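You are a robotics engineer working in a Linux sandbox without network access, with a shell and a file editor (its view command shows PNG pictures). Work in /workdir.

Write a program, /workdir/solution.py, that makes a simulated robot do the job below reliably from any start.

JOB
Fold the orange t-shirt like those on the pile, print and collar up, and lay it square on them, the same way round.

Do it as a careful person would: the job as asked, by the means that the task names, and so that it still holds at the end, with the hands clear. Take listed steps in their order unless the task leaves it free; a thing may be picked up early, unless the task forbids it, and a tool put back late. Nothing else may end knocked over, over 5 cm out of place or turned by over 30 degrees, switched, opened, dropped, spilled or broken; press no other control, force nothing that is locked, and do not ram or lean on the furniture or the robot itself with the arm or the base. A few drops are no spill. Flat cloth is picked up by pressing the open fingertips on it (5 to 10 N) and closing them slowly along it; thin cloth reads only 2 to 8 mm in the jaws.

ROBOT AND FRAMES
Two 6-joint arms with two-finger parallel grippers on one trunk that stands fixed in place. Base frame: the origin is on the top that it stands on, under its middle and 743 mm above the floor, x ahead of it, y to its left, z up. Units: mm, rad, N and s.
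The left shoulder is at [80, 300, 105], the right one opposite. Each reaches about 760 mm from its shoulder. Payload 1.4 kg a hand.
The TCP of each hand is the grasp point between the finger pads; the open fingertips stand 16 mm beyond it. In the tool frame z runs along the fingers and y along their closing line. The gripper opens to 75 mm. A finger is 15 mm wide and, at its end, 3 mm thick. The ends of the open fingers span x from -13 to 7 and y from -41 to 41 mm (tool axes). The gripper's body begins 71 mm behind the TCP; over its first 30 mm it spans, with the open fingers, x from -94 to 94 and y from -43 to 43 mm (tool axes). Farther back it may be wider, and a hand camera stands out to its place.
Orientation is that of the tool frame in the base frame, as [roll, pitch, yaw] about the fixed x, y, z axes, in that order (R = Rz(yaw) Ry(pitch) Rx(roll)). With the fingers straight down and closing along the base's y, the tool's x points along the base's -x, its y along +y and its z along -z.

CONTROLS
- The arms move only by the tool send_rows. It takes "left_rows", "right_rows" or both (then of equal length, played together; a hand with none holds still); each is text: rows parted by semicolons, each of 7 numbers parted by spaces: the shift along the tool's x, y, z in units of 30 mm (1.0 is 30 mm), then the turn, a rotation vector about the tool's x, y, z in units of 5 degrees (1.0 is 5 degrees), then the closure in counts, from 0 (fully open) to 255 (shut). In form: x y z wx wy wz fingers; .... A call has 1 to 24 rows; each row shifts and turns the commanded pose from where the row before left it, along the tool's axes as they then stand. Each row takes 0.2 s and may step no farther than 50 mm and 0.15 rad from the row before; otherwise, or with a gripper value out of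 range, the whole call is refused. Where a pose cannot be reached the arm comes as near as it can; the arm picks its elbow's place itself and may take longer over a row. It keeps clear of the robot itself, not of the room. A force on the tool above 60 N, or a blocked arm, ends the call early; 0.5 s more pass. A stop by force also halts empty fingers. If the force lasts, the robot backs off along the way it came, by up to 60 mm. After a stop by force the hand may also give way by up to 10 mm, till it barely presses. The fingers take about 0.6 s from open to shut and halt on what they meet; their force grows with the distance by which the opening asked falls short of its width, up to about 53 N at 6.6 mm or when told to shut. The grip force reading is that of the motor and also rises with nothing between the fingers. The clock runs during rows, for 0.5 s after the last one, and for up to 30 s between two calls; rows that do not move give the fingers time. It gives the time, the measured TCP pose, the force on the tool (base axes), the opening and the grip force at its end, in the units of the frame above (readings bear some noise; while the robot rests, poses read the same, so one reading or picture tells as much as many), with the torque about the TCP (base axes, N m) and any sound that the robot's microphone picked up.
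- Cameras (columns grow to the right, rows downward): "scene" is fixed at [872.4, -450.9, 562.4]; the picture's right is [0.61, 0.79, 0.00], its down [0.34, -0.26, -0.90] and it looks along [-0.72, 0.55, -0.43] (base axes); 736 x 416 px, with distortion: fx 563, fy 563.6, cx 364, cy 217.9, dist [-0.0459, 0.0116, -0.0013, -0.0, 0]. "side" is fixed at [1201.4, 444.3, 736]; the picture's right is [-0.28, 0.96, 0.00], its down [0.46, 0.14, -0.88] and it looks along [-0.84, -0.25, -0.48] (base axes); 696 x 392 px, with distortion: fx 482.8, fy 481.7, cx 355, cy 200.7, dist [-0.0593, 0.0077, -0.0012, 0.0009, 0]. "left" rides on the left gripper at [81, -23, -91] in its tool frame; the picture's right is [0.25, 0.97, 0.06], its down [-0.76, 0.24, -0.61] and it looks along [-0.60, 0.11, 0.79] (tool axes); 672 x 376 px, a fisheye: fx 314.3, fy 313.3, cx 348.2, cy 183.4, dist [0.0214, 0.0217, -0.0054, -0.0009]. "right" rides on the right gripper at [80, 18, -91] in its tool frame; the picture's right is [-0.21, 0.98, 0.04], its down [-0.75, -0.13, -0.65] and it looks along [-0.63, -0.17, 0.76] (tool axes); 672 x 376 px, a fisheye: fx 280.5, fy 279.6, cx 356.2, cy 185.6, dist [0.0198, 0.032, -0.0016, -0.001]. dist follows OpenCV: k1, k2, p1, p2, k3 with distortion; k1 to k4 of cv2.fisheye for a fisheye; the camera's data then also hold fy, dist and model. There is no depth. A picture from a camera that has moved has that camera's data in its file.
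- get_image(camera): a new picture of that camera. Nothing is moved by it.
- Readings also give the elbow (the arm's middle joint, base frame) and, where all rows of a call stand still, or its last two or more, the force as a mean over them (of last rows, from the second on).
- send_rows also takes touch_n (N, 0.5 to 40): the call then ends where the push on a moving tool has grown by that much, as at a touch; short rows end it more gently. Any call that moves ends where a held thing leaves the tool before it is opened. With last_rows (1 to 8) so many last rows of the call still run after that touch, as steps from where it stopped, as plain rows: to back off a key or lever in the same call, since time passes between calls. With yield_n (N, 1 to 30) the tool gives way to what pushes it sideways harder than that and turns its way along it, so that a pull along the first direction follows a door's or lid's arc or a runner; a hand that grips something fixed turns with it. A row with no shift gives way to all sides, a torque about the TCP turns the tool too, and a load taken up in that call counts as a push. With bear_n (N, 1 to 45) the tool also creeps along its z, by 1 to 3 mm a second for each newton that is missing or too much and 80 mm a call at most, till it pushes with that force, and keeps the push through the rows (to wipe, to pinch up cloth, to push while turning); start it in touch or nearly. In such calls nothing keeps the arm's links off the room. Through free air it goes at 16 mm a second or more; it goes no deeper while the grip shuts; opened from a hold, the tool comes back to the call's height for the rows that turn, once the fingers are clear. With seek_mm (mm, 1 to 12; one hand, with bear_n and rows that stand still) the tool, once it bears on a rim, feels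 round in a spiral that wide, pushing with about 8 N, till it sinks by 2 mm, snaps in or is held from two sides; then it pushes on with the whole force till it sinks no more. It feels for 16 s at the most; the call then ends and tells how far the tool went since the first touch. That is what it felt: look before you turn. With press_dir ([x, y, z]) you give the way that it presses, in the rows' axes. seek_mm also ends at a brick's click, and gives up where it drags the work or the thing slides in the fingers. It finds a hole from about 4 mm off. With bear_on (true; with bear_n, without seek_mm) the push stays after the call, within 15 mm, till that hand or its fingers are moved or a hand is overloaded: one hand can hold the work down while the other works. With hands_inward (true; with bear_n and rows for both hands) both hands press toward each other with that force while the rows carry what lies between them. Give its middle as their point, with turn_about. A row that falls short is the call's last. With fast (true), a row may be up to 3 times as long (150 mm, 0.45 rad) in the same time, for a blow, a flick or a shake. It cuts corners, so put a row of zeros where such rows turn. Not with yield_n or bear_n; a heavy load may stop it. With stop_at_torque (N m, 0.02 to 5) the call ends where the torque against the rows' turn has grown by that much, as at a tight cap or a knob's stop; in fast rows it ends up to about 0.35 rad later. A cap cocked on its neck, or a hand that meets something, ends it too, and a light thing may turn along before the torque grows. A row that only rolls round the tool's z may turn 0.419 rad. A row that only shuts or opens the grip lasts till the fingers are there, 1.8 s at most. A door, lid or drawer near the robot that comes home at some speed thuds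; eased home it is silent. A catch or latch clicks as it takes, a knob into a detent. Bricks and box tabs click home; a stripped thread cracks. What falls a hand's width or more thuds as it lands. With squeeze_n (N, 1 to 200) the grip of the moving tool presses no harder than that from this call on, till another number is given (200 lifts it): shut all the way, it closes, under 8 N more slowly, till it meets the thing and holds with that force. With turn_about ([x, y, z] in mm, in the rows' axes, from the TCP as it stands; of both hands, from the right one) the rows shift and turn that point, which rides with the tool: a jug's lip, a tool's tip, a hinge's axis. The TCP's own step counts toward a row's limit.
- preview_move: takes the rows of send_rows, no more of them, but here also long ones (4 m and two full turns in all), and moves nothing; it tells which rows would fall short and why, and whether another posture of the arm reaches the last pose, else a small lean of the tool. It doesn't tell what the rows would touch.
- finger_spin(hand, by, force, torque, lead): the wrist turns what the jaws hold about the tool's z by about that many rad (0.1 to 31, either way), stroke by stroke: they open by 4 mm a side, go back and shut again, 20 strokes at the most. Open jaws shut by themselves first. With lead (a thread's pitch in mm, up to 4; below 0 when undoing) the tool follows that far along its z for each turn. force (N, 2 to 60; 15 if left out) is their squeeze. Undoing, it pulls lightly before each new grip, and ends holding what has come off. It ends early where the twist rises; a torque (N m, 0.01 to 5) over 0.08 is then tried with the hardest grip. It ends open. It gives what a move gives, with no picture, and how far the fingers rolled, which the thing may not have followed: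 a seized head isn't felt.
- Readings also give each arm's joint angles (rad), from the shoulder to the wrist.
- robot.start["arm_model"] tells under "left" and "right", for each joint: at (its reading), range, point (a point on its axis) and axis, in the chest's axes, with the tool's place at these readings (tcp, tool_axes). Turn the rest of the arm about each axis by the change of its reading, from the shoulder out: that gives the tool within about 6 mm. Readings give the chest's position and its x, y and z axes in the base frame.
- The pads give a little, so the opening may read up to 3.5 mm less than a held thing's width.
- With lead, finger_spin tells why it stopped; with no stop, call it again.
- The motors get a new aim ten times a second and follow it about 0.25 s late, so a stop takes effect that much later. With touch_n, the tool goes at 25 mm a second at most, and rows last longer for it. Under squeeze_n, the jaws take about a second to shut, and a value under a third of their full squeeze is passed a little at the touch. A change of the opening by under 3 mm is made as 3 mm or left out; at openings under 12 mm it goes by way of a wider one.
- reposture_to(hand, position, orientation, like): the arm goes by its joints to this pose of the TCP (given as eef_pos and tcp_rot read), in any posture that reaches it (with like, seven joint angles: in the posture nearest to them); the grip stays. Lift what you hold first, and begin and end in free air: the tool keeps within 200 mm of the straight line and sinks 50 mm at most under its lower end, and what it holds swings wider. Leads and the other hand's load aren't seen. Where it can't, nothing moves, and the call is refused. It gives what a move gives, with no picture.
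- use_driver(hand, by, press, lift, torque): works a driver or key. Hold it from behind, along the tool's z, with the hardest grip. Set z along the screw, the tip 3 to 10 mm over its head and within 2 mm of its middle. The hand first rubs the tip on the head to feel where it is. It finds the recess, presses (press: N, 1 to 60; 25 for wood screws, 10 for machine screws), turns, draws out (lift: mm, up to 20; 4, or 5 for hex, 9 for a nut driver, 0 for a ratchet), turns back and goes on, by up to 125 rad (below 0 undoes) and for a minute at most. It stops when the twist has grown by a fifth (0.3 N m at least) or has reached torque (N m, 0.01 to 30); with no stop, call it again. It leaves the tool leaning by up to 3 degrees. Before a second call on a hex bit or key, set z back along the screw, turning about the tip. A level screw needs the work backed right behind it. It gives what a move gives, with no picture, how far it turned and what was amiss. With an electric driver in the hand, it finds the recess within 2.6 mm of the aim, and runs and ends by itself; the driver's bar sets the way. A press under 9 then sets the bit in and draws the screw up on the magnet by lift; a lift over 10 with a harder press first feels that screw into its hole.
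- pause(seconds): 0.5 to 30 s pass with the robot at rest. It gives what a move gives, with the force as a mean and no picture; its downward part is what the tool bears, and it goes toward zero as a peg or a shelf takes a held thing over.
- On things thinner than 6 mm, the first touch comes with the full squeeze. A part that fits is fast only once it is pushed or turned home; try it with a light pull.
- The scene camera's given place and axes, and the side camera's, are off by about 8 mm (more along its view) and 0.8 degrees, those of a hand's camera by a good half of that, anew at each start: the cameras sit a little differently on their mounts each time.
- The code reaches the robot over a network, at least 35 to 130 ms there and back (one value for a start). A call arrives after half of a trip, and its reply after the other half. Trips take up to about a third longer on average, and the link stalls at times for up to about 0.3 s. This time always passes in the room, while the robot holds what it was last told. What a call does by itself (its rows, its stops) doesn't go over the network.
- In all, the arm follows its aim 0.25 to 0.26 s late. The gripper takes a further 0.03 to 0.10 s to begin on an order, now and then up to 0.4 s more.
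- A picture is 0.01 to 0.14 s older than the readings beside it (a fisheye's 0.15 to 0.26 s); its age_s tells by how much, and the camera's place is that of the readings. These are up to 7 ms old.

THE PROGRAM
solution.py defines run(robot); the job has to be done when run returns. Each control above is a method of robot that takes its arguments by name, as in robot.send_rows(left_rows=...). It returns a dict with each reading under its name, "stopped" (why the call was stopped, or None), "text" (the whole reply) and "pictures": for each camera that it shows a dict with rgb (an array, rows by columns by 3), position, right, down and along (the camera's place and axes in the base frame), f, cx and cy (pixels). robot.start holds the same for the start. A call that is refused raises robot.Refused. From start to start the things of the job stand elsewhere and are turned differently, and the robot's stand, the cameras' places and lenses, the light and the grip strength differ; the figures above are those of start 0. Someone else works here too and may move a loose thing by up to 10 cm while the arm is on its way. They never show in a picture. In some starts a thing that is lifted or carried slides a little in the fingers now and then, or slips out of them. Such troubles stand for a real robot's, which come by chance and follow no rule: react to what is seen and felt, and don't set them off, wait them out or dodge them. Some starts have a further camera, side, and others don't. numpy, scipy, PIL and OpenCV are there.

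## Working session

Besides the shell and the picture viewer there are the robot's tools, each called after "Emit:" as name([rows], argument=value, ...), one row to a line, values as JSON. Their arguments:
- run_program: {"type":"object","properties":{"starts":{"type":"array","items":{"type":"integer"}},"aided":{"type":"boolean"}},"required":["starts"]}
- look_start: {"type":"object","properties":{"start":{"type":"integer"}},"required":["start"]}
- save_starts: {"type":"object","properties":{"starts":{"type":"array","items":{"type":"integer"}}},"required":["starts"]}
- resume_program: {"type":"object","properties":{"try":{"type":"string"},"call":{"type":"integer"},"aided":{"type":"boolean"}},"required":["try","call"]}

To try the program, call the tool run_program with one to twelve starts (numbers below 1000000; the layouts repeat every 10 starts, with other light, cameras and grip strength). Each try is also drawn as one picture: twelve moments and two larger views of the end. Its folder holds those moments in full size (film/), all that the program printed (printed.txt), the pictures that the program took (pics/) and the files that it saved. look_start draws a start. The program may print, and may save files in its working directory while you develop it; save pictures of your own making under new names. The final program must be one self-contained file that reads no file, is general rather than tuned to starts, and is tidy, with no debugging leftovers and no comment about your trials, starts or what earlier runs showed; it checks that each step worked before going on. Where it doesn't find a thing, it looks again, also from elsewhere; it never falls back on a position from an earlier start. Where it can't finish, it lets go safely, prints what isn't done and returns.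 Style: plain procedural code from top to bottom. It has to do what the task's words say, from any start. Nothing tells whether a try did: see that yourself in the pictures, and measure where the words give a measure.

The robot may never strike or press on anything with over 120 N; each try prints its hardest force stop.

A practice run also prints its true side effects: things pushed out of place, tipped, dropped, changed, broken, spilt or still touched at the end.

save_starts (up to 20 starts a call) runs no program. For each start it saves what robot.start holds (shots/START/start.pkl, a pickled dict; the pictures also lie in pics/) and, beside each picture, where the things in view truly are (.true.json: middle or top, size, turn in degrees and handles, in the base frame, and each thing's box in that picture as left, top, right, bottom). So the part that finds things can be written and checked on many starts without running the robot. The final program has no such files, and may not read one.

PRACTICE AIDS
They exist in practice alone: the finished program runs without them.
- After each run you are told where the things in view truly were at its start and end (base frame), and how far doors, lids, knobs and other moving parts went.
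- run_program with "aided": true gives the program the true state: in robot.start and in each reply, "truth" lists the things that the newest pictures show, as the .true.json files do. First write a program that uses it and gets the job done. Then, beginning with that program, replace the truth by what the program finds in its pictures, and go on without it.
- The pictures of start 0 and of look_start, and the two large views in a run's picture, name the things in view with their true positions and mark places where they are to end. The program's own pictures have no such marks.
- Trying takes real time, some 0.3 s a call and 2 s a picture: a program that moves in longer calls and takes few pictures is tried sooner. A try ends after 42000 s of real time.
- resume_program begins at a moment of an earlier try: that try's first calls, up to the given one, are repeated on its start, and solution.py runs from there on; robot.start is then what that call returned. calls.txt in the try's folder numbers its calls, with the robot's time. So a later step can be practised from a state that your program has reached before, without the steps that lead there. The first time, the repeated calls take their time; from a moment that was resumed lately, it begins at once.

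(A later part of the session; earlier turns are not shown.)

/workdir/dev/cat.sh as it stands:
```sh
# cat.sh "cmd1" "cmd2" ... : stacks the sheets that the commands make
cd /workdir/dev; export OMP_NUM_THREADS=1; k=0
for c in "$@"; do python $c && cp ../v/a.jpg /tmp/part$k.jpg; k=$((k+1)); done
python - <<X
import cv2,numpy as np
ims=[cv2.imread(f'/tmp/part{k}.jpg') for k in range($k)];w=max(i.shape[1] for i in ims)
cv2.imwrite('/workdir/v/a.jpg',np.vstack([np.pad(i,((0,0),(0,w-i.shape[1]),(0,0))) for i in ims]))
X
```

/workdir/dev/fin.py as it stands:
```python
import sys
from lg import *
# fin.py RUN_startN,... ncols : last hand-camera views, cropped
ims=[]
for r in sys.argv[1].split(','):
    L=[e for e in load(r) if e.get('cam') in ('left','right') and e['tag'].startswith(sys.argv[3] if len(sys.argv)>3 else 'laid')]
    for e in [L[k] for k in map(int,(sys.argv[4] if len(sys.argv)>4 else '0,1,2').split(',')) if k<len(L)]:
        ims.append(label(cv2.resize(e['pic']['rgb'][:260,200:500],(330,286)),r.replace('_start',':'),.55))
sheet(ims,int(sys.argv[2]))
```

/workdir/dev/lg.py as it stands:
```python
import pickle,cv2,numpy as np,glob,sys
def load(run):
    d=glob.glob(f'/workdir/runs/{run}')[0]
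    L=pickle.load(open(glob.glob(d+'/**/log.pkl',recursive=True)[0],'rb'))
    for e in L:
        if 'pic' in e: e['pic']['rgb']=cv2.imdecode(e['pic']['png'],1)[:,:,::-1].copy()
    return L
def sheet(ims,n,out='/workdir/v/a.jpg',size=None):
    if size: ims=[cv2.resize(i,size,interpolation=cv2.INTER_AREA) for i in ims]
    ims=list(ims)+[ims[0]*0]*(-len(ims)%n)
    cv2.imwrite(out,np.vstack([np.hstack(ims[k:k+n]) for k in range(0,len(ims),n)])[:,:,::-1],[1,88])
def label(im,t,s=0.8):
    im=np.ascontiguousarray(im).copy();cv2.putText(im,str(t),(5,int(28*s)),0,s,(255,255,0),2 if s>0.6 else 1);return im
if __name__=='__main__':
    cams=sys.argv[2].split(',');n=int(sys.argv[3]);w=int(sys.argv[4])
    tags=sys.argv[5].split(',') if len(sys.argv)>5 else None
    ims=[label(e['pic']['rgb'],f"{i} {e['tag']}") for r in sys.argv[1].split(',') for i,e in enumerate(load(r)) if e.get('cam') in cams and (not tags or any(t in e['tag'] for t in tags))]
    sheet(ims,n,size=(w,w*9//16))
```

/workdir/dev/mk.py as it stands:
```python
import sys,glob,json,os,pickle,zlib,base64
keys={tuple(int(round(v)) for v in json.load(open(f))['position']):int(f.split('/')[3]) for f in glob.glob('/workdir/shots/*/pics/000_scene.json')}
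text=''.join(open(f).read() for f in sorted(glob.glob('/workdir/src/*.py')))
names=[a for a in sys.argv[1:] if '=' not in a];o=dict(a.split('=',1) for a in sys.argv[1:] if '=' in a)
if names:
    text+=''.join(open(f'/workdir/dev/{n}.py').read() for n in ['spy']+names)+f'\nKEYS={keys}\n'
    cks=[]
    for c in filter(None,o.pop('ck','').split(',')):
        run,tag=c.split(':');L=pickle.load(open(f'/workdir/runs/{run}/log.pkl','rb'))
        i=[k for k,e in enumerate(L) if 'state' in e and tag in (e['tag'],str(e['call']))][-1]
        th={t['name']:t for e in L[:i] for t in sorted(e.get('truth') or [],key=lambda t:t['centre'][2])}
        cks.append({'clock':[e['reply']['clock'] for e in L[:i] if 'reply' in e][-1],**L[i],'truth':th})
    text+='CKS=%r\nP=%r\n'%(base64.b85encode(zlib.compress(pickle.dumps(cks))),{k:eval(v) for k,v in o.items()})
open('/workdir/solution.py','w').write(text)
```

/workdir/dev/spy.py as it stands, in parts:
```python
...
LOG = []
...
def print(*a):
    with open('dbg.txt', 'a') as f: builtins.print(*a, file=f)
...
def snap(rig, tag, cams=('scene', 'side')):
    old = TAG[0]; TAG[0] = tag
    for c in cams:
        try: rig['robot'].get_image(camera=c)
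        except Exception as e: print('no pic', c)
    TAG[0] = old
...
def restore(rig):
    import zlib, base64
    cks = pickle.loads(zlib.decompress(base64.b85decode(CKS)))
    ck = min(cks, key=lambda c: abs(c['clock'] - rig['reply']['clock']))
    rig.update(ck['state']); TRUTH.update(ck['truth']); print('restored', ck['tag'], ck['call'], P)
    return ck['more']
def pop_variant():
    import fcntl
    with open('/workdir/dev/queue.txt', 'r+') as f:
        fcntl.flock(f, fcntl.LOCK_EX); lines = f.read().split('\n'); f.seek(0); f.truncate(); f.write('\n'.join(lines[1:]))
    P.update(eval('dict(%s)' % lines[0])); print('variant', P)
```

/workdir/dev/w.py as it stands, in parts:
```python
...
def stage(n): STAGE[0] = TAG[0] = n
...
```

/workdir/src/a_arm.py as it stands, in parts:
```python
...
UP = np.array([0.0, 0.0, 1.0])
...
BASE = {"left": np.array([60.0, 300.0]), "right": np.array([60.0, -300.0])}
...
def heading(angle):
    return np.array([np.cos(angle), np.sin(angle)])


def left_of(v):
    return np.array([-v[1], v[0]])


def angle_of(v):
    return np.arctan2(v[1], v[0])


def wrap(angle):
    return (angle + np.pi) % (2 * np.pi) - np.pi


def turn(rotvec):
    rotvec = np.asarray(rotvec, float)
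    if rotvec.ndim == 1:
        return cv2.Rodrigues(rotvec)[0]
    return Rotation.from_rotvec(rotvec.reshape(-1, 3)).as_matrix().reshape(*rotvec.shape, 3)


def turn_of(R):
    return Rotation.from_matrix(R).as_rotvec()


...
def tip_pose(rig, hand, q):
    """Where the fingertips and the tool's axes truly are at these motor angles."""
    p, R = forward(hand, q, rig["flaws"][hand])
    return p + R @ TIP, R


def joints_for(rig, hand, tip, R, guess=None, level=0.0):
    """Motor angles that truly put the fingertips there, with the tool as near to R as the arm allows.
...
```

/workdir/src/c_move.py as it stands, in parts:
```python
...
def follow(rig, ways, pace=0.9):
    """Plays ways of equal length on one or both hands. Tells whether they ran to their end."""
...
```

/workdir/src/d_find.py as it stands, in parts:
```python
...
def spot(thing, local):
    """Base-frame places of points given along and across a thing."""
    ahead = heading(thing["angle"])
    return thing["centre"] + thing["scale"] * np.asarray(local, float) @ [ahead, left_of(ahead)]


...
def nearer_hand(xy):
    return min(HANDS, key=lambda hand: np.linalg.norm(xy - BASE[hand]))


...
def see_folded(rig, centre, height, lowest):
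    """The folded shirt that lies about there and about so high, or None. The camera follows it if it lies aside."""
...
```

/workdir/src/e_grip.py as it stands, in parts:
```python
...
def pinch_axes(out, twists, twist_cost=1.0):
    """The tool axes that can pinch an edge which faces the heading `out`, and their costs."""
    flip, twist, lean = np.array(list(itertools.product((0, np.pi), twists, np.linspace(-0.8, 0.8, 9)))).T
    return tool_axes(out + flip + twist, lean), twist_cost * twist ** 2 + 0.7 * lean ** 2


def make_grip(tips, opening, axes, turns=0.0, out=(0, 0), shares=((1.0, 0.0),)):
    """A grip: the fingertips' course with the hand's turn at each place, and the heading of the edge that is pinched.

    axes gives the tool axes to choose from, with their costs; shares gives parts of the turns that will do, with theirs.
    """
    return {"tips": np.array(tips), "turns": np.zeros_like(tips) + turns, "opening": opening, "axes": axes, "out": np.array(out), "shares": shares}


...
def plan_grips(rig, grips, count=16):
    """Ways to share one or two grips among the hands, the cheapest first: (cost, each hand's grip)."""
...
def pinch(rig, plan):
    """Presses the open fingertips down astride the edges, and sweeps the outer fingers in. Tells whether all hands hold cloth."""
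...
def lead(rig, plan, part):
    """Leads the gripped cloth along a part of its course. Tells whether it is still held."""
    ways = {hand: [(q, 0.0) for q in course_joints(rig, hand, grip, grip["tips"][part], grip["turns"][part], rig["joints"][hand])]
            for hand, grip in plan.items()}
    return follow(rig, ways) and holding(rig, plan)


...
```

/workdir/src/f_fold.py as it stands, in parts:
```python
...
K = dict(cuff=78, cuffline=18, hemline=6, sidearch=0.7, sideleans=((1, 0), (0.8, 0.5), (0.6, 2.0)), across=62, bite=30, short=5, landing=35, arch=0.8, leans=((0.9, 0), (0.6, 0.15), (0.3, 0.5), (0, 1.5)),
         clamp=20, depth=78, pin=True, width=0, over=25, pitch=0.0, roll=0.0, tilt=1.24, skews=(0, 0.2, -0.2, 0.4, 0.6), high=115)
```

View /workdir/v/a.jpg

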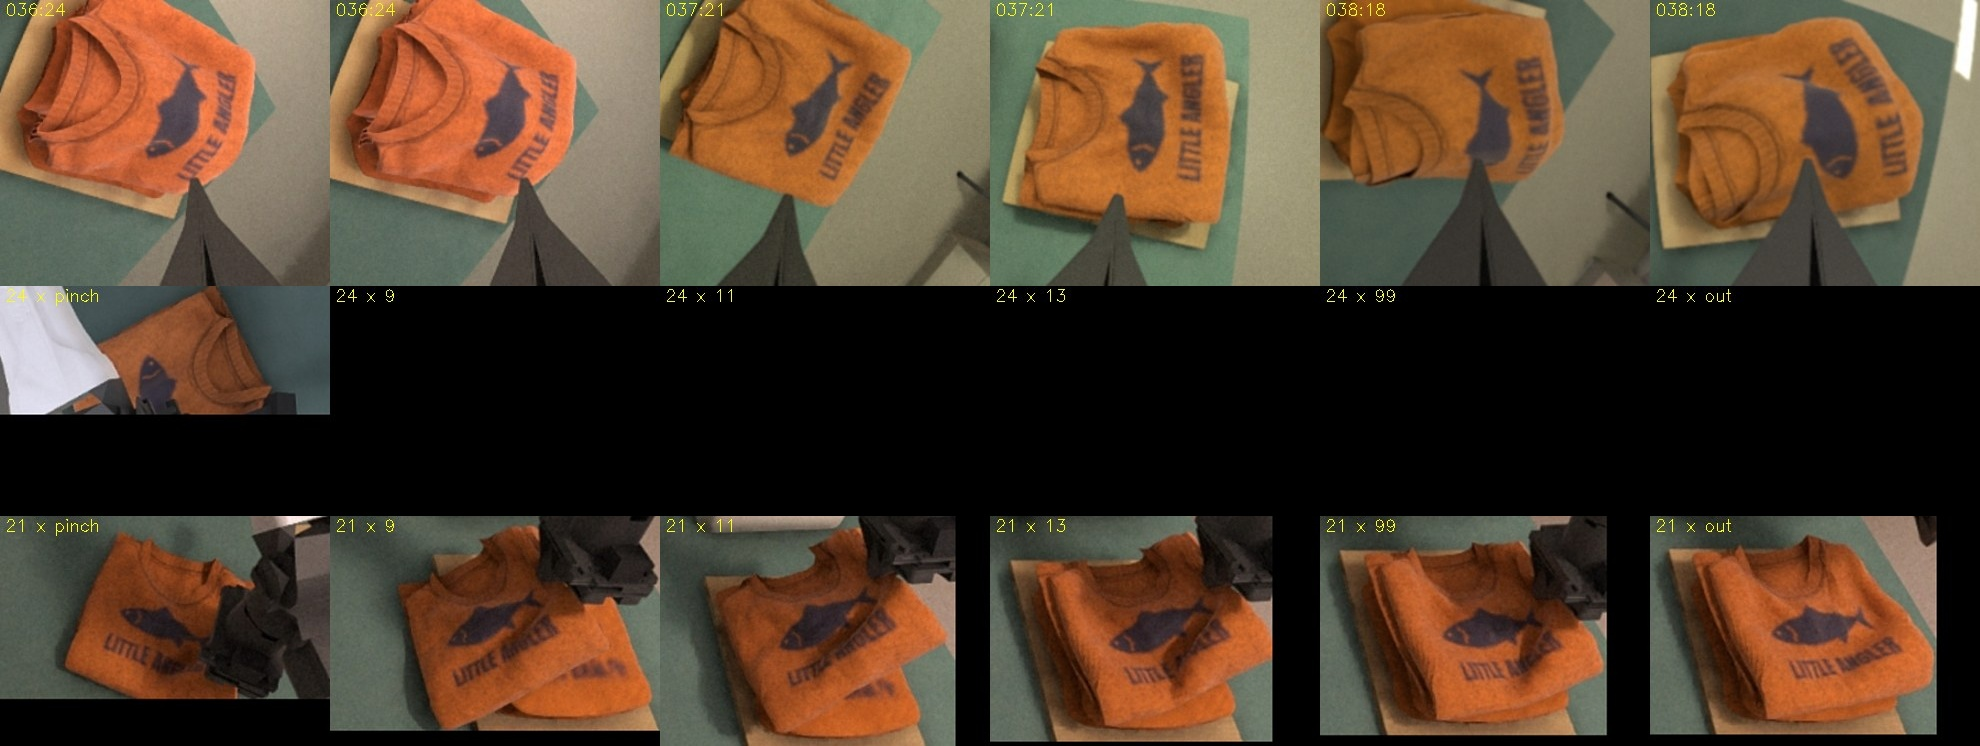

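```bash
cd /workdir/dev && bash -f cat.sh "crop.py 036:24 x* 6 300 left,right,side 230" "crop.py 038:18 x* 6 300 scene,side,left,right 230"; cat ../runs/038_start18/dbg.txt | tail -30; cat ../runs/036_start24/dbg.txt | tail -14
```

```text
restored packet 209 {}
variant {}
goal (449,94) 149 scale 1.0 size [194.46 186.22] top 29.93 peak 42.68 beyond 5.05 print 2553.75 [ 90. 340.] 1.536616812768751
cost 176.97734477123666
choose 0.0 limit 4.0 ([np.float64(0.0)], {'left': (array([439., 126.]), array([1., 0., 0.]), array([ 0.,  0., -1.]))})
slide None
== slid seen call 17 clock 319.8 real 664
    (450,86) 140 scale 1.0 size [195.5  185.33] top 30.34 peak 40.52 beyond 4.98 print 1896.75
cost 3.039221432512533
choose 0.0 limit 4.0 ([np.float64(0.0)], {'left': (array([451.,  87.]), array([1., 0., 0.]), array([ 0.,  0., -1.]))})
slide None
== slid seen call 33 clock 341.1 real 725
    (450,91) 149 scale 1.0 size [196.36 185.52] top 29.95 peak 40.77 beyond 5.26 print 1613.25
cost 1.4992227654665236
CHECKPOINT haul 34
choose 1.5 limit 99.0 None
== pinch True call 38 clock 352.0 real 770
    left [478.  156.4   5.6] off [ 4.7  3.9 22.5] q [-0.29  0.96  0.87  1.33  0.18  0.25] F [0.5, 1.6, 7.9] w 6.2
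== lead True call 42 clock 355.9 real 808
    left [588.  381.8 114.1] off [-0.9 -1.3  2.8] q [0.17 0.99 0.37 1.36 0.2  0.53] F [-3.1, -0.9, -1.2] w 6.2
== lead True call 46 clock 357.3 real 828
    left [580.2 439.8 167.5] off [-1.6 -0.2 -0.4] q [0.29 0.81 0.55 1.22 0.21 0.47] F [-1.5, -0.6, -0.6] w 6.2
== lead True call 50 clock 358.6 real 848
    left [585.8 475.6 115.3] off [-0.6 -6.7 -0.5] q [0.35 0.91 0.56 1.16 0.21 0.51] F [1.4, 0.4, 1.3] w 6.2
== lead True call 54 clock 359.8 real 868
    left [588.4 489.9  78.6] off [ 1.2 -6.5  4.2] q [0.36 0.99 0.55 1.14 0.2  0.52] F [0.4, -1.0, 0.5] w 6.2
== laid seen call 70 clock 371.4 real 910
    (594,412) 172 scale 1.0 size [183.33 169.31] top 89.34 peak 103.16 beyond 35.32 print 630.0
truth {'name': 'orange club t-shirt', 'centre': [612.0, 399.0, 60.0], 'corners': [[682.0, 322.0, 39.0], [686.0, 478.0, 46.0], [526.0, 475.0, 69.0], [508.0, 347.0, 37.0]], 'top_z': 95.0, 'own_corners': [[511.0, 351.0, 68.0], [525.0, 428.0, 62.0], [586.0, 403.0, 70.0], [650.0, 391.0, 81.0]], 'lies_open': 0.24, 'neck': [523.0, 376.0, 76.0]} pile (586,418) 171 scale 1.0 size [195.67 171.88] top 56.63 peak 60.24 beyond 5.24 print 2754.0
choose 2.1 limit 99.0 None
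== pinch True call 60 clock 419.9 real 838
    right [ 458.9 -197.5    3. ] off [10.   5.9 20.9] q [ 0.15  0.75  1.23  1.3  -0.01  1.56] F [2.0, -0.1, 8.8] w 4.4
== lead True call 64 clock 423.9 real 884
    right [ 646.  -186.   120.9] off [-6.3 -3.6 -1.2] q [ 0.12  0.9   0.63  1.05 -0.03  1.42] F [1.7, -0.5, 0.7] w 4.2
== lead True call 68 clock 425.8 real 915
    right [ 682.8 -131.3  171.7] off [-4.1 -3.4 -7.6] q [0.21 0.9  0.57 0.81 0.02 1.23] F [4.0, 0.4, 0.8] w 4.2
== lead True call 72 clock 427.6 real 945
    right [ 721.  -103.7  118.5] off [-3.2 -2.7 -4.4] q [0.24 1.08 0.48 0.66 0.02 1.23] F [-3.2, -1.0, -0.4] w 4.2
== lead True call 76 clock 429.3 real 978
    right [734.5 -96.1  76.5] off [-1.4 -5.2  0.4] q [0.25 1.18 0.45 0.59 0.03 1.23] F [-1.0, -0.9, -0.1] w 4.2
== laid seen call 92 clock 441.3 real 1025
    (684,-144) 120 scale 1.0 size [216.71 193.45] top 92.38 peak 107.66 beyond 13.52 print 2292.75
truth {'name': 'orange club t-shirt', 'centre': [686.0, -150.0, 67.0], 'corners': [[675.0, -255.0, 28.0], [804.0, -175.0, 66.0], [705.0, -27.0, 54.0], [575.0, -104.0, 32.0]], 'top_z': 101.0, 'own_corners': [[582.0, -108.0, 72.0], [671.0, -54.0, 60.0], [698.0, -150.0, 73.0], [669.0, -123.0, 78.0]], 'lies_open': 0.27, 'neck': [630.0, -79.0, 75.0]} pile (670,-144) 122 scale 1.0 size [208.85 177.66] top 57.21 peak 67.46 beyond 3.47 print 3165.75
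```

View /workdir/v/a.jpg

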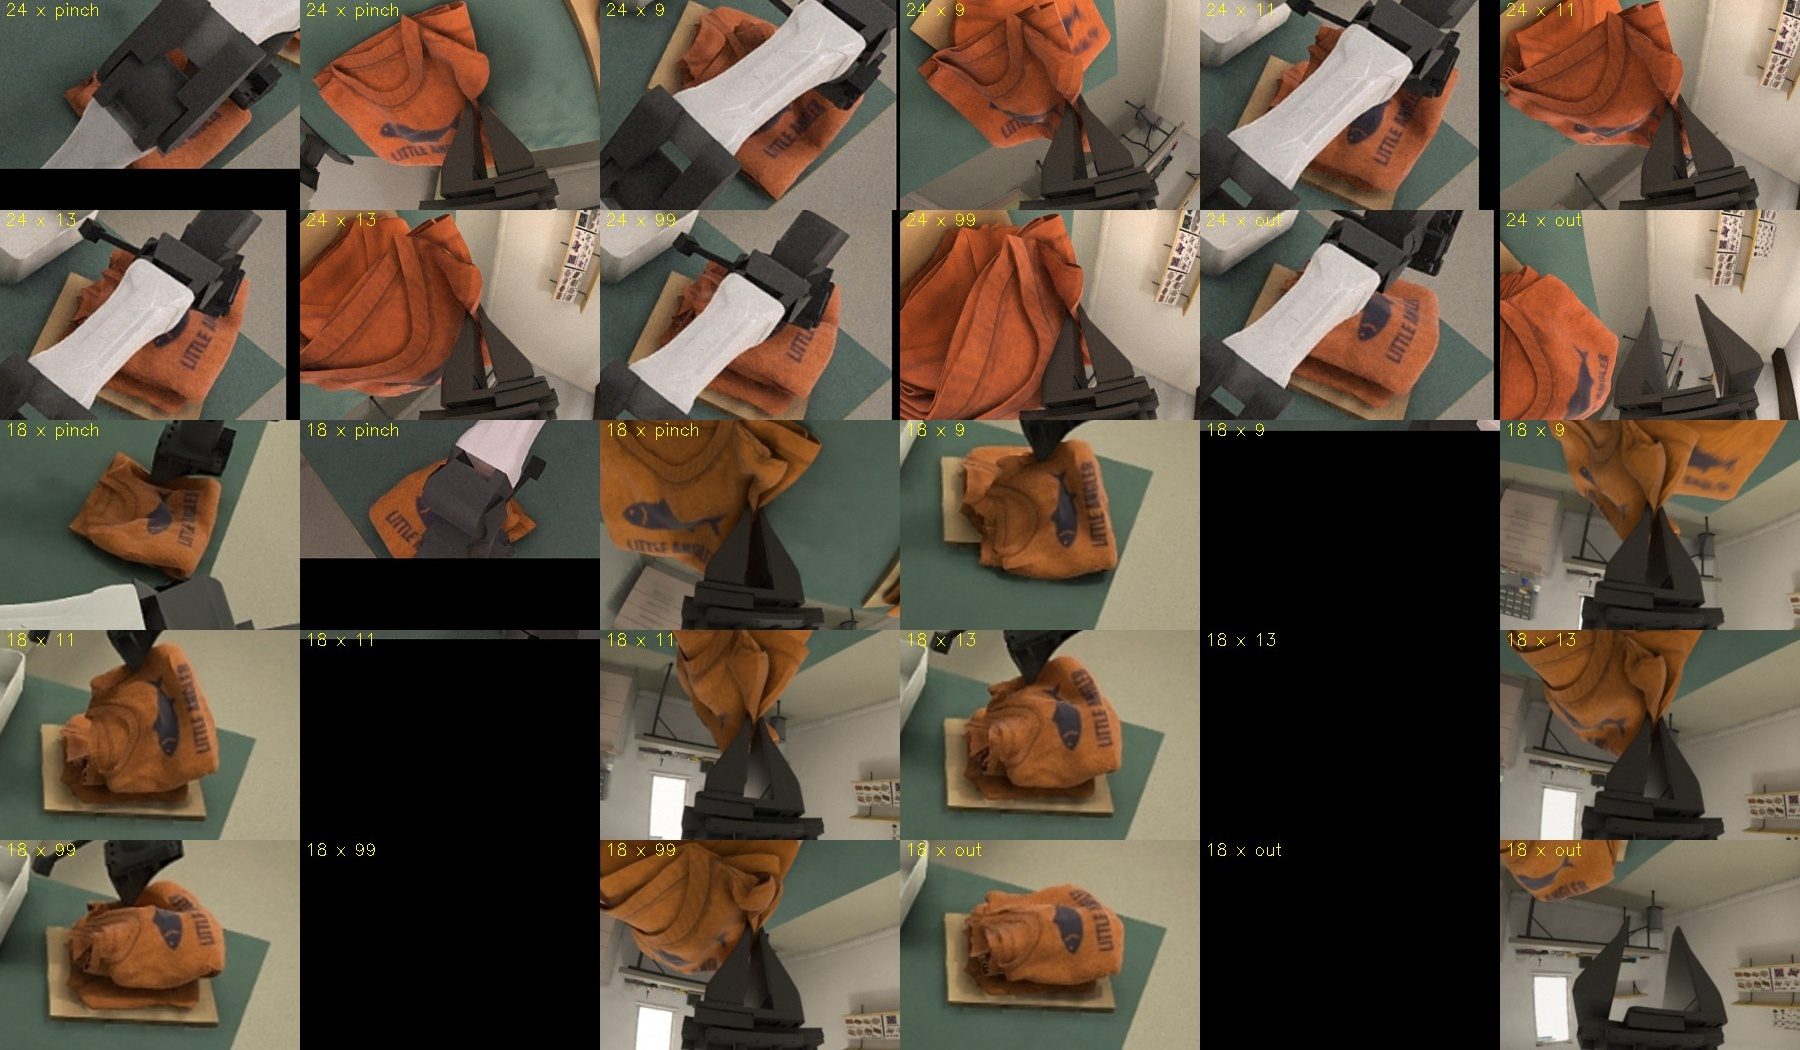

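```bash
cd /workdir/dev && python crop.py 038:18 'x*' 3 520 scene 170; python - <<'E'
import sys; sys.path.insert(0,'/workdir/dev')
from off import *
for r in ('038_start18','036_start24','037_start21'):
    for e in load(r):
        if e.get('truth') and e['tag'].startswith('x') and e['cam']=='scene':
            print(r,e['tag'],[(t['name'][:14],t['centre'],t.get('top_z')) for t in e['truth'] if 'shirt' in t['name'] or 'board' in t['name']])
print([t for t in e.get('truth') or []])
E
cat ../shots/18/pics/000_scene.true.json | tr -d ' \n' | cut -c1-2500
```

```text
038_start18 x pinch [('orange club t-', [462.0, 90.0, 5.0], 33.0), ('folded club t-', [583.0, 410.0, 14.0], 24.0), ('shirt board', [583.0, 411.0, -2.0], None), ('folded club t-', [587.0, 413.0, 33.0], 44.0)]
038_start18 x 9 [('orange club t-', [605.0, 323.0, 53.0], 139.0), ('folded club t-', [587.0, 415.0, 34.0], 54.0), ('folded club t-', [583.0, 410.0, 14.0], 26.0), ('shirt board', [583.0, 411.0, -2.0], None), ('shirt basket', [332.0, 605.0, 25.0], None)]
038_start18 x 11 [('orange club t-', [609.0, 387.0, 105.0], 194.0), ('folded club t-', [589.0, 426.0, 45.0], 99.0), ('folded club t-', [584.0, 412.0, 14.0], 24.0), ('shirt board', [583.0, 411.0, -2.0], None), ('shirt basket', [332.0, 605.0, 25.0], None)]
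038_start18 x 13 [('orange club t-', [611.0, 406.0, 81.0], 140.0), ('folded club t-', [589.0, 428.0, 42.0], 87.0), ('folded club t-', [584.0, 412.0, 14.0], 24.0), ('shirt board', [583.0, 411.0, -2.0], None), ('shirt basket', [332.0, 605.0, 25.0], None)]
038_start18 x 99 [('orange club t-', [612.0, 420.0, 68.0], 102.0), ('folded club t-', [589.0, 431.0, 41.0], 83.0), ('folded club t-', [584.0, 412.0, 13.0], 24.0), ('shirt board', [583.0, 411.0, -2.0], None), ('shirt basket', [332.0, 605.0, 25.0], None)]
038_start18 x out [('orange club t-', [612.0, 399.0, 60.0], 95.0), ('folded club t-', [589.0, 425.0, 39.0], 78.0), ('folded club t-', [584.0, 411.0, 13.0], 24.0), ('shirt board', [583.0, 411.0, -2.0], None), ('shirt basket', [332.0, 605.0, 25.0], None)]
036_start24 x pinch [('orange club t-', [395.0, -222.0, 8.0], 31.0), ('folded club t-', [666.0, -138.0, 19.0], 28.0), ('shirt board', [667.0, -137.0, 3.0], None), ('folded club t-', [671.0, -139.0, 38.0], 48.0), ('shirt basket', [671.0, 164.0, 30.0], None)]
036_start24 x 9 [('orange club t-', [610.0, -211.0, 58.0], 148.0), ('folded club t-', [673.0, -138.0, 39.0], 60.0), ('folded club t-', [667.0, -138.0, 19.0], 29.0), ('shirt board', [667.0, -137.0, 3.0], None), ('shirt basket', [671.0, 164.0, 30.0], None)]
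036_start24 x 11 [('orange club t-', [659.0, -170.0, 107.0], 194.0), ('folded club t-', [681.0, -132.0, 49.0], 102.0), ('folded club t-', [667.0, -138.0, 18.0], 29.0), ('shirt board', [667.0, -137.0, 3.0], None), ('shirt basket', [671.0, 164.0, 30.0], None)]
036_start24 x 13 [('orange club t-', [684.0, -152.0, 89.0], 152.0), ('folded club t-', [685.0, -129.0, 48.0], 91.0), ('folded club t-', [667.0, -138.0, 18.0], 29.0), ('shirt board', [667.0, -137.0, 3.0], None), ('shirt basket', [671.0, 164.0, 30.0], None)]
036_start24 x 99 [('orange club t-', [696.0, -143.0, 71.0], 114.0), ('folded club t-', [687.0, -127.0, 46.0], 87.0), ('folded club t-', [667.0, -138.0, 18.0], 29.0), ('shirt board', [667.0, -137.0, 3.0], None), ('shirt basket', [671.0, 164.0, 30.0], None)]
036_start24 x out [('orange club t-', [686.0, -150.0, 67.0], 101.0), ('folded club t-', [684.0, -130.0, 46.0], 84.0), ('folded club t-', [667.0, -138.0, 18.0], 29.0), ('shirt board', [667.0, -137.0, 3.0], None), ('shirt basket', [671.0, 164.0, 30.0], None)]
037_start21 x pinch [('orange club t-', [421.0, 295.0, 6.0], 38.0), ('folded club t-', [425.0, 574.0, 16.0], 26.0), ('shirt board', [425.0, 575.0, 0.0], None), ('folded club t-', [428.0, 577.0, 35.0], 46.0), ('shirt basket', [119.0, 616.0, 27.0], None)]
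037_start21 x 9 [('orange club t-', [432.0, 496.0, 64.0], 152.0), ('folded club t-', [428.0, 578.0, 36.0], 52.0), ('folded club t-', [425.0, 574.0, 16.0], 27.0), ('shirt board', [425.0, 575.0, 0.0], None), ('shirt basket', [119.0, 616.0, 27.0], None)]
037_start21 x 11 [('orange club t-', [435.0, 546.0, 108.0], 199.0), ('folded club t-', [429.0, 579.0, 36.0], 51.0), ('folded club t-', [425.0, 574.0, 16.0], 26.0), ('shirt board', [425.0, 575.0, 0.0], None), ('shirt basket', [119.0, 616.0, 27.0], None)]
037_start21 x 13 [('orange club t-', [439.0, 578.0, 78.0], 152.0), ('folded club t-', [429.0, 579.0, 35.0], 46.0), ('folded club t-', [425.0, 574.0, 16.0], 26.0), ('shirt board', [425.0, 575.0, 0.0], None), ('shirt basket', [119.0, 616.0, 27.0], None)]
037_start21 x 99 [('orange club t-', [440.0, 584.0, 60.0], 108.0), ('folded club t-', [429.0, 579.0, 35.0], 46.0), ('folded club t-', [425.0, 574.0, 16.0], 26.0), ('shirt board', [425.0, 575.0, 0.0], None), ('shirt basket', [119.0, 616.0, 27.0], None)]
037_start21 x out [('orange club t-', [440.0, 586.0, 57.0], 85.0), ('folded club t-', [429.0, 579.0, 35.0], 46.0), ('folded club t-', [425.0, 574.0, 16.0], 26.0), ('shirt board', [425.0, 575.0, 0.0], None), ('shirt basket', [119.0, 616.0, 27.0], None)]
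[]
{"time_s":0.0,"things":[{"name":"orangeclubt-shirt","centre":[321.0,184.0,-6.0],"corners":[[409.0,-55.0,-6.0],[575.0,197.0,-6.0],[363.0,432.0,-5.0],[109.0,47.0,-5.0]],"top_z":0.0,"own_corners":[[575.0,197.0,-6.0],[409.0,-55.0,-6.0],[109.0,47.0,-5.0],[363.0,432.0,-5.0]],"lies_open":1.0,"neck":[170.0,283.0,-6.0],"box":[291,105,489,266]},{"name":"foldedclubt-shirt","centre":[587.0,413.0,33.0],"corners":[[675.0,334.0,32.0],[695.0,462.0,29.0],[526.0,510.0,41.0],[501.0,345.0,40.0]],"top_z":44.0,"box":[439,72,513,118]},{"name":"foldedclubt-shirt","centre":[583.0,410.0,14.0],"corners":[[669.0,329.0,14.0],[692.0,456.0,11.0],[526.0,508.0,22.0],[476.0,373.0,20.0]],"top_z":24.0,"box":[434,86,509,124]},{"name":"shirtboard","centre":[583.0,411.0,-2.0],"size":[200.0,235.0,12.0],"yaw":81.0,"tilt":0,"foot_top_z":[-8.0,4.0],"box":[425,80,520,134]},{"name":"shirtbasket","centre":[332.0,605.0,25.0],"size":[205.0,225.0,65.0],"yaw":64.0,"tilt":0,"foot_top_z":[-8.0,57.0],"box":[318,24,416,96]}]}
```

View /workdir/v/a.jpg

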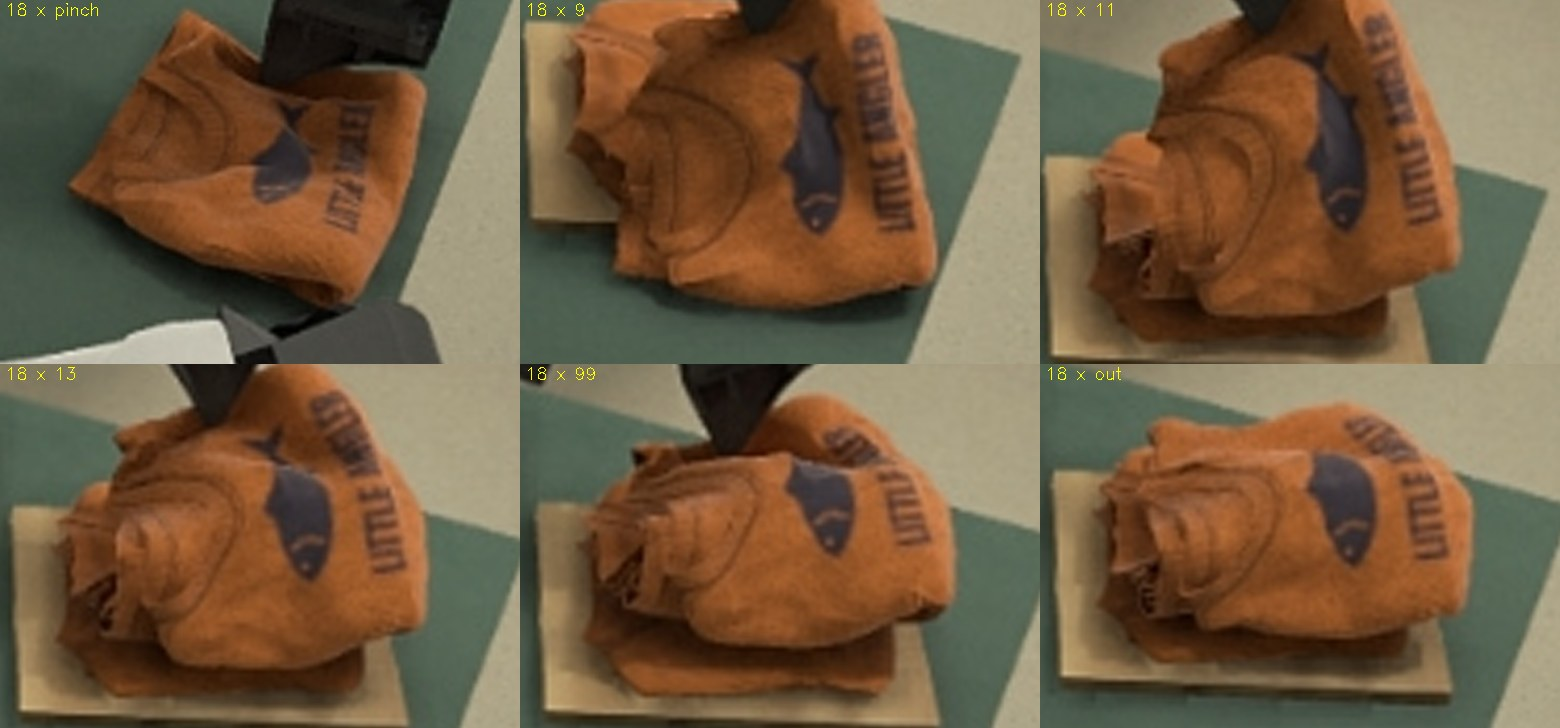

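```bash
cd /workdir/dev && cat > e13.py <<'E'

def haul_course(rig, packet):
    pile = rig['pile']; half = packet['size'][1] / 2; ell = 2 * half - K['hb']; hang = ell + K['stretch']
    out = -left_of(heading(packet['angle'])); top = pile['top']; yaw = wrap(pile['angle'] - packet['angle'])
    pts = [(*spot(packet, (K['ha'], half - f)), z, 0) for f, z in ((ell, 0), (ell + 2, 40), (ell - K['back'] * 0.4, 100), (ell - K['back'], hang - 10), (ell - K['back'], hang + top + K['clear']))]
    lay = [(-30, hang + K['clear']), (0, hang - K['dip'])] + [(r * np.cos(a), r * np.sin(a)) for a, r in zip((1.25, 0.95, 0.65, 0.35), np.linspace(hang - K['dip'], ell + K['more'], 5)[1:])] + [(ell + K['more'], K['end'])]
    pts += [(*spot(pile, (K['ha'] + K['du'], half - f - K['dv'])), top + z, yaw) for f, z in lay]
    pts = np.array(pts)
    return pts[:, :3] + [0, 0, rig['table'] + 1], pts[:, 3], out, 0
def haul_grips(rig, packet):
    hand = nearer_hand(rig['pile']['centre'])
    tips, yaws, out, span = haul_course(rig, packet)
    away = tips[:, :2] - BASE[hand]; r = np.linalg.norm(away, axis=1)
    lean = np.maximum(r - 430, 0) / 290 + np.maximum(tips[:, 2] - 50, 0) / 400; lean[0] = 0
    turns = turn_of(turn(np.c_[away[:, 1], -away[:, 0], 0 * r] * (lean / r)[:, None]) @ turn(np.outer(yaws, UP)))
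    axes, costs = pinch_axes(angle_of(out), (0,))
    axes = np.concatenate([turn(np.r_[left_of(out), 0] * s) @ axes for s, _ in K['slants']]); costs = np.concatenate([costs + c for _, c in K['slants']])
    return [{**make_grip(tips, K['ho'], (axes, costs), turns, out), 'hand': hand}]
K.update(hb=32, ho=60, ha=10, end=22, more=14, slants=((0.2, 0), (0.1, 0.5), (0, 2)), stretch=25, back=10, clear=10, dip=12, du=8, dv=0)
def facts(tag):
    print('   ', tag, [(t['centre'], t.get('top_z')) for t in (LOG[-1].get('truth') or []) if 't-shirt' in t['name']])
def main(rig):
    packet = restore(rig)['packet']; pop_variant(); K.update(P); rig['unsettled'] = set()
    pile = rig['pile']
    plans = plan_grips(rig, haul_grips(rig, packet)); plan = plans[0][1]; print('cost', plans[0][0])
    (hand, grip), = plan.items(); cams = [hand, 'side', 'scene']
    pinch(rig, plan)
    cuts = [0, 4, 6, 7, 9, 99]
    for a, b in zip(cuts, cuts[1:]):
        if len(grip['tips'][a:b]): lead(rig, plan, slice(a, b))
        snap(rig, 'x %d' % b, cams); facts(b)
    q = rig['joints'][hand]; tip, R = tip_pose(rig, hand, q); on = np.r_[-left_of(heading(pile['angle'])), 0]
    follow(rig, {hand: [(joints_for(rig, hand, tip + a * on + z * UP, R, q), w) for a, z, w in ((5, 1, 18), (14, 4, 34), (26, 14, 40), (38, 32, 40), (44, 60, 40), (30, 100, 40))]}, 0.6)
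    snap(rig, 'x out', cams); facts('out')
    stage('laid')
    see_folded(rig, rig["pile"]["centre"], rig["pile"]["top"] + 28, rig["pile"]["top"] + 3)
E
printf '\n\n\n' > queue.txt; python mk.py w e13 ck=038_start18:haul,037_start21:haul,036_start24:haul,034_start28:haul
```

```text
(no output)
```

Emit:
resume_program(try="038_start18", call=243, aided=true)

```text
start 18: the program ran to its end; ended at 377 s after 37 calls; force stops 0; side effects: none; picture: runs/039_start18/film.png
truly, at the start (base frame, mm): orange club t-shirt middle [321.0, 184.0, -6.0], its own corners (two of the hem, then the upper outer ends) [[575.0, 197.0, -6.0], [409.0, -55.0, -6.0], [109.0, 47.0, -5.0], [363.0, 432.0, -5.0]], the middle of its top edge [170.0, 283.0, -6.0], 100% lying open; folded club t-shirt middle [587.0, 413.0, 33.0]; folded club t-shirt middle [583.0, 410.0, 14.0]; shirt board middle [583.0, 411.0, -2.0], turned 81.0 degrees; shirt basket middle [332.0, 605.0, 25.0], turned 64.0 degrees
truly, at the end (base frame, mm): orange club t-shirt middle [598.0, 401.0, 51.0], its own corners (two of the hem, then the upper outer ends) [[539.0, 302.0, -6.0], [531.0, 441.0, 57.0], [600.0, 397.0, 59.0], [619.0, 246.0, -7.0]], the middle of its top edge [529.0, 395.0, 54.0], 29% lying open; folded club t-shirt middle [587.0, 413.0, 33.0]; folded club t-shirt middle [583.0, 410.0, 13.0]; shirt board middle [583.0, 411.0, -2.0], turned 81.0 degrees; shirt basket middle [332.0, 605.0, 25.0], turned 64.0 degrees
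```

Emit:
resume_program(try="037_start21", call=226, aided=true)

```text
start 21: the program ran to its end; ended at 364 s after 37 calls; force stops 0; side effects: none; picture: runs/040_start21/film.png
truly, at the start (base frame, mm): orange club t-shirt middle [317.0, 246.0, -3.0], its own corners (two of the hem, then the upper outer ends) [[100.0, 114.0, -4.0], [126.0, 414.0, -3.0], [438.0, 466.0, -2.0], [398.0, 7.0, -2.0]], the middle of its top edge [497.0, 230.0, -4.0], 100% lying open; folded club t-shirt middle [428.0, 577.0, 35.0]; folded club t-shirt middle [425.0, 574.0, 16.0]; shirt board middle [425.0, 575.0, 0.0], turned 84.0 degrees; shirt basket middle [119.0, 616.0, 27.0], turned 87.0 degrees
truly, at the end (base frame, mm): orange club t-shirt middle [432.0, 569.0, 53.0], its own corners (two of the hem, then the upper outer ends) [[342.0, 468.0, -1.0], [350.0, 625.0, 54.0], [435.0, 555.0, 65.0], [453.0, 393.0, 5.0]], the middle of its top edge [344.0, 575.0, 53.0], 37% lying open; folded club t-shirt middle [428.0, 577.0, 35.0]; folded club t-shirt middle [425.0, 574.0, 16.0]; shirt board middle [425.0, 575.0, 0.0], turned 84.0 degrees; shirt basket middle [119.0, 616.0, 27.0], turned 87.0 degrees
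```

```bash
cd /workdir/dev && bash -f cat.sh "crop.py 039:18 x* 6 320 scene 190" "crop.py 040:21 x* 6 320 scene 190" "fin.py 039_start18,040_start21 6"; grep -v '^==' ../runs/039_start18/dbg.txt | cut -c1-150; grep -v '^==' ../runs/040_start21/dbg.txt | grep -v ' off ' | cut -c1-150
```

```text
restored haul 34 {}
variant {}
cost 0.23634725744245816
    left [478.5 156.1   5.9] off [ 5.3  3.6 23.2] q [-0.29  0.96  0.87  1.33  0.19  0.25] F [1.4, 0.9, 8.9] w 6.5
    left [467.  143.8 163. ] off [-0.5  3.7 -1.4] q [-0.3   0.61  0.83  1.42  0.22  0.23] F [-1.7, 0.4, -1.4] w 6.2
    4 [([487.0, 129.0, 78.0], 184.0), ([587.0, 413.0, 33.0], 44.0), ([583.0, 410.0, 14.0], 24.0)]
    left [551.  301.1 237. ] off [-0.2  1.5 -4.1] q [0.07 0.54 0.74 1.2  0.25 0.21] F [-0.5, -0.5, -1.7] w 6.2
    6 [([581.0, 287.0, 140.0], 266.0), ([587.0, 413.0, 33.0], 44.0), ([583.0, 410.0, 14.0], 24.0)]
    left [553.4 328.2 217.6] off [-2.  -1.1 -1.5] q [0.12 0.55 0.81 1.17 0.25 0.26] F [3.4, 0.1, 0.9] w 6.2
    7 [([584.0, 308.0, 120.0], 244.0), ([587.0, 413.0, 33.0], 44.0), ([583.0, 410.0, 14.0], 23.0)]
    left [566.2 419.2 189.3] off [-2.9 -6.3  0.9] q [0.27 0.64 0.76 1.13 0.22 0.41] F [0.1, 0.1, 0.3] w 6.2
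    9 [([591.0, 365.0, 104.0], 214.0), ([587.0, 413.0, 33.0], 44.0), ([583.0, 410.0, 14.0], 24.0)]
    left [581.3 489.9  72.6] off [ 2.3 -5.3 -1.9] q [0.37 1.03 0.49 1.2  0.2  0.52] F [1.6, 0.5, 0.9] w 6.2
    99 [([598.0, 401.0, 50.0], 93.0), ([587.0, 414.0, 32.0], 45.0), ([583.0, 410.0, 13.0], 25.0)]
    out [([598.0, 401.0, 51.0], 93.0), ([587.0, 413.0, 33.0], 44.0), ([583.0, 410.0, 13.0], 24.0)]
    (593,402) -85 scale 1.0 size [212.63 148.71] top 83.29 peak 102.09 beyond 28.13 print 2083.5
restored haul 18 {}
variant {}
cost 0.6118380674409958
    4 [([441.0, 337.0, 93.0], 208.0), ([428.0, 577.0, 35.0], 46.0), ([425.0, 574.0, 16.0], 26.0)]
    6 [([420.0, 449.0, 157.0], 283.0), ([428.0, 577.0, 35.0], 46.0), ([425.0, 574.0, 16.0], 26.0)]
    7 [([421.0, 471.0, 134.0], 258.0), ([428.0, 577.0, 35.0], 46.0), ([425.0, 574.0, 16.0], 26.0)]
    9 [([427.0, 534.0, 113.0], 226.0), ([428.0, 577.0, 35.0], 46.0), ([425.0, 574.0, 16.0], 26.0)]
    99 [([433.0, 568.0, 55.0], 110.0), ([429.0, 577.0, 35.0], 46.0), ([425.0, 574.0, 16.0], 26.0)]
    out [([432.0, 569.0, 53.0], 99.0), ([428.0, 577.0, 35.0], 46.0), ([425.0, 574.0, 16.0], 26.0)]
    (423,566) -87 scale 1.0 size [222.83 186.45] top 74.86 peak 99.08 beyond 16.65 print 3260.25
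```

View /workdir/v/a.jpg

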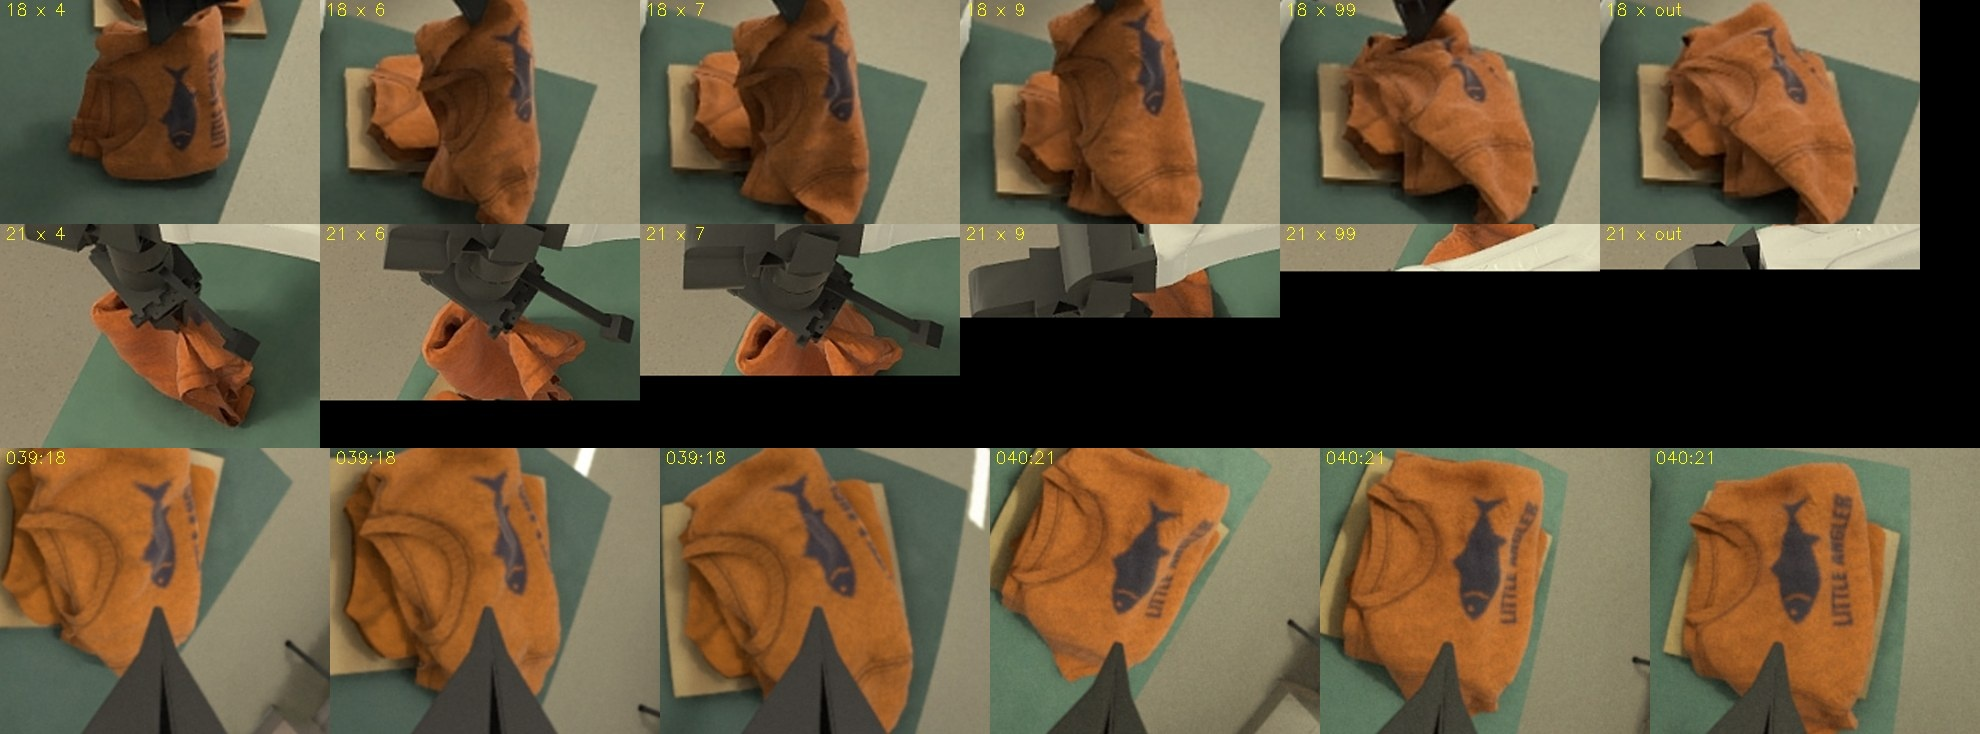

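```bash
cd /workdir/dev && python - <<'E'
s=open('e13.py').read()
a=s.index('def haul_course');b=s.index('def haul_grips')
s=s[:a]+'''def haul_course(rig, packet):
    e = K['edge']; pile = rig['pile']; half = packet['size'][0] / 2; ell = 2 * half - K['hb']; hang = ell + K['stretch']
    out = e * heading(packet['angle']); top = pile['top']; yaw = wrap(pile['angle'] - packet['angle'])
    pts = [(*spot(packet, (e * (f - half), 0)), z, 0) for f, z in ((ell, 0), (ell + 2, 40), (ell - K['back'] * 0.4, 100), (ell - K['back'], hang - 10), (ell - K['back'], hang + top + K['clear']))]
    lay = [(-30, hang + K['clear']), (0, hang - K['dip'])] + [(r * np.cos(a), r * np.sin(a)) for a, r in zip((1.25, 0.95, 0.65, 0.35), np.linspace(hang - K['dip'], ell + K['more'], 5)[1:])] + [(ell + K['more'], K['end'])]
    pts += [(*spot(pile, (e * (f - half) + K['du'], 0)), top + z, yaw) for f, z in lay]
    pts = np.array(pts)
    return pts[:, :3] + [0, 0, rig['table'] + 1], pts[:, 3], out, 0
'''+s[b:]
s=s.replace("on = np.r_[-left_of(heading(pile['angle'])), 0]","on = np.r_[K['edge'] * heading(pile['angle']), 0]").replace("du=8,","du=0, edge=1,")
open('e14.py','w').write(s)
E
printf 'hb=42,ho=62\nhb=42,ho=62\nedge=-1,hb=36,ho=62\n' > queue.txt; python mk.py w e14 ck=038_start18:haul,037_start21:haul,036_start24:haul,034_start28:haul
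```

```text
(no output)
```

Emit:
resume_program(try="038_start18", call=243, aided=true)

```text
start 18: the program ran to its end; ended at 374 s after 37 calls; force stops 0; side effects: none; picture: runs/041_start18/film.png
truly, at the start (base frame, mm): orange club t-shirt middle [321.0, 184.0, -6.0], its own corners (two of the hem, then the upper outer ends) [[575.0, 197.0, -6.0], [409.0, -55.0, -6.0], [109.0, 47.0, -5.0], [363.0, 432.0, -5.0]], the middle of its top edge [170.0, 283.0, -6.0], 100% lying open; folded club t-shirt middle [587.0, 413.0, 33.0]; folded club t-shirt middle [583.0, 410.0, 14.0]; shirt board middle [583.0, 411.0, -2.0], turned 81.0 degrees; shirt basket middle [332.0, 605.0, 25.0], turned 64.0 degrees
truly, at the end (base frame, mm): orange club t-shirt middle [590.0, 433.0, 56.0], its own corners (two of the hem, then the upper outer ends) [[490.0, 400.0, 67.0], [498.0, 453.0, 66.0], [562.0, 429.0, 50.0], [630.0, 440.0, 49.0]], the middle of its top edge [505.0, 408.0, 75.0], 27% lying open; folded club t-shirt middle [587.0, 413.0, 33.0]; folded club t-shirt middle [583.0, 410.0, 13.0]; shirt board middle [583.0, 411.0, -2.0], turned 81.0 degrees; shirt basket middle [332.0, 605.0, 25.0], turned 64.0 degrees
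```

Emit:
resume_program(try="037_start21", call=226, aided=true)

```text
start 21: the program ran to its end; ended at 364 s after 37 calls; force stops 0; side effects: none; picture: runs/042_start21/film.png
truly, at the start (base frame, mm): orange club t-shirt middle [317.0, 246.0, -3.0], its own corners (two of the hem, then the upper outer ends) [[100.0, 114.0, -4.0], [126.0, 414.0, -3.0], [438.0, 466.0, -2.0], [398.0, 7.0, -2.0]], the middle of its top edge [497.0, 230.0, -4.0], 100% lying open; folded club t-shirt middle [428.0, 577.0, 35.0]; folded club t-shirt middle [425.0, 574.0, 16.0]; shirt board middle [425.0, 575.0, 0.0], turned 84.0 degrees; shirt basket middle [119.0, 616.0, 27.0], turned 87.0 degrees
truly, at the end (base frame, mm): orange club t-shirt middle [430.0, 581.0, 63.0], its own corners (two of the hem, then the upper outer ends) [[321.0, 541.0, 74.0], [321.0, 596.0, 46.0], [432.0, 561.0, 61.0], [442.0, 611.0, 73.0]], the middle of its top edge [339.0, 578.0, 84.0], 25% lying open; folded club t-shirt middle [428.0, 577.0, 35.0]; folded club t-shirt middle [425.0, 574.0, 16.0]; shirt board middle [425.0, 575.0, 0.0], turned 84.0 degrees; shirt basket middle [119.0, 616.0, 27.0], turned 87.0 degrees
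```

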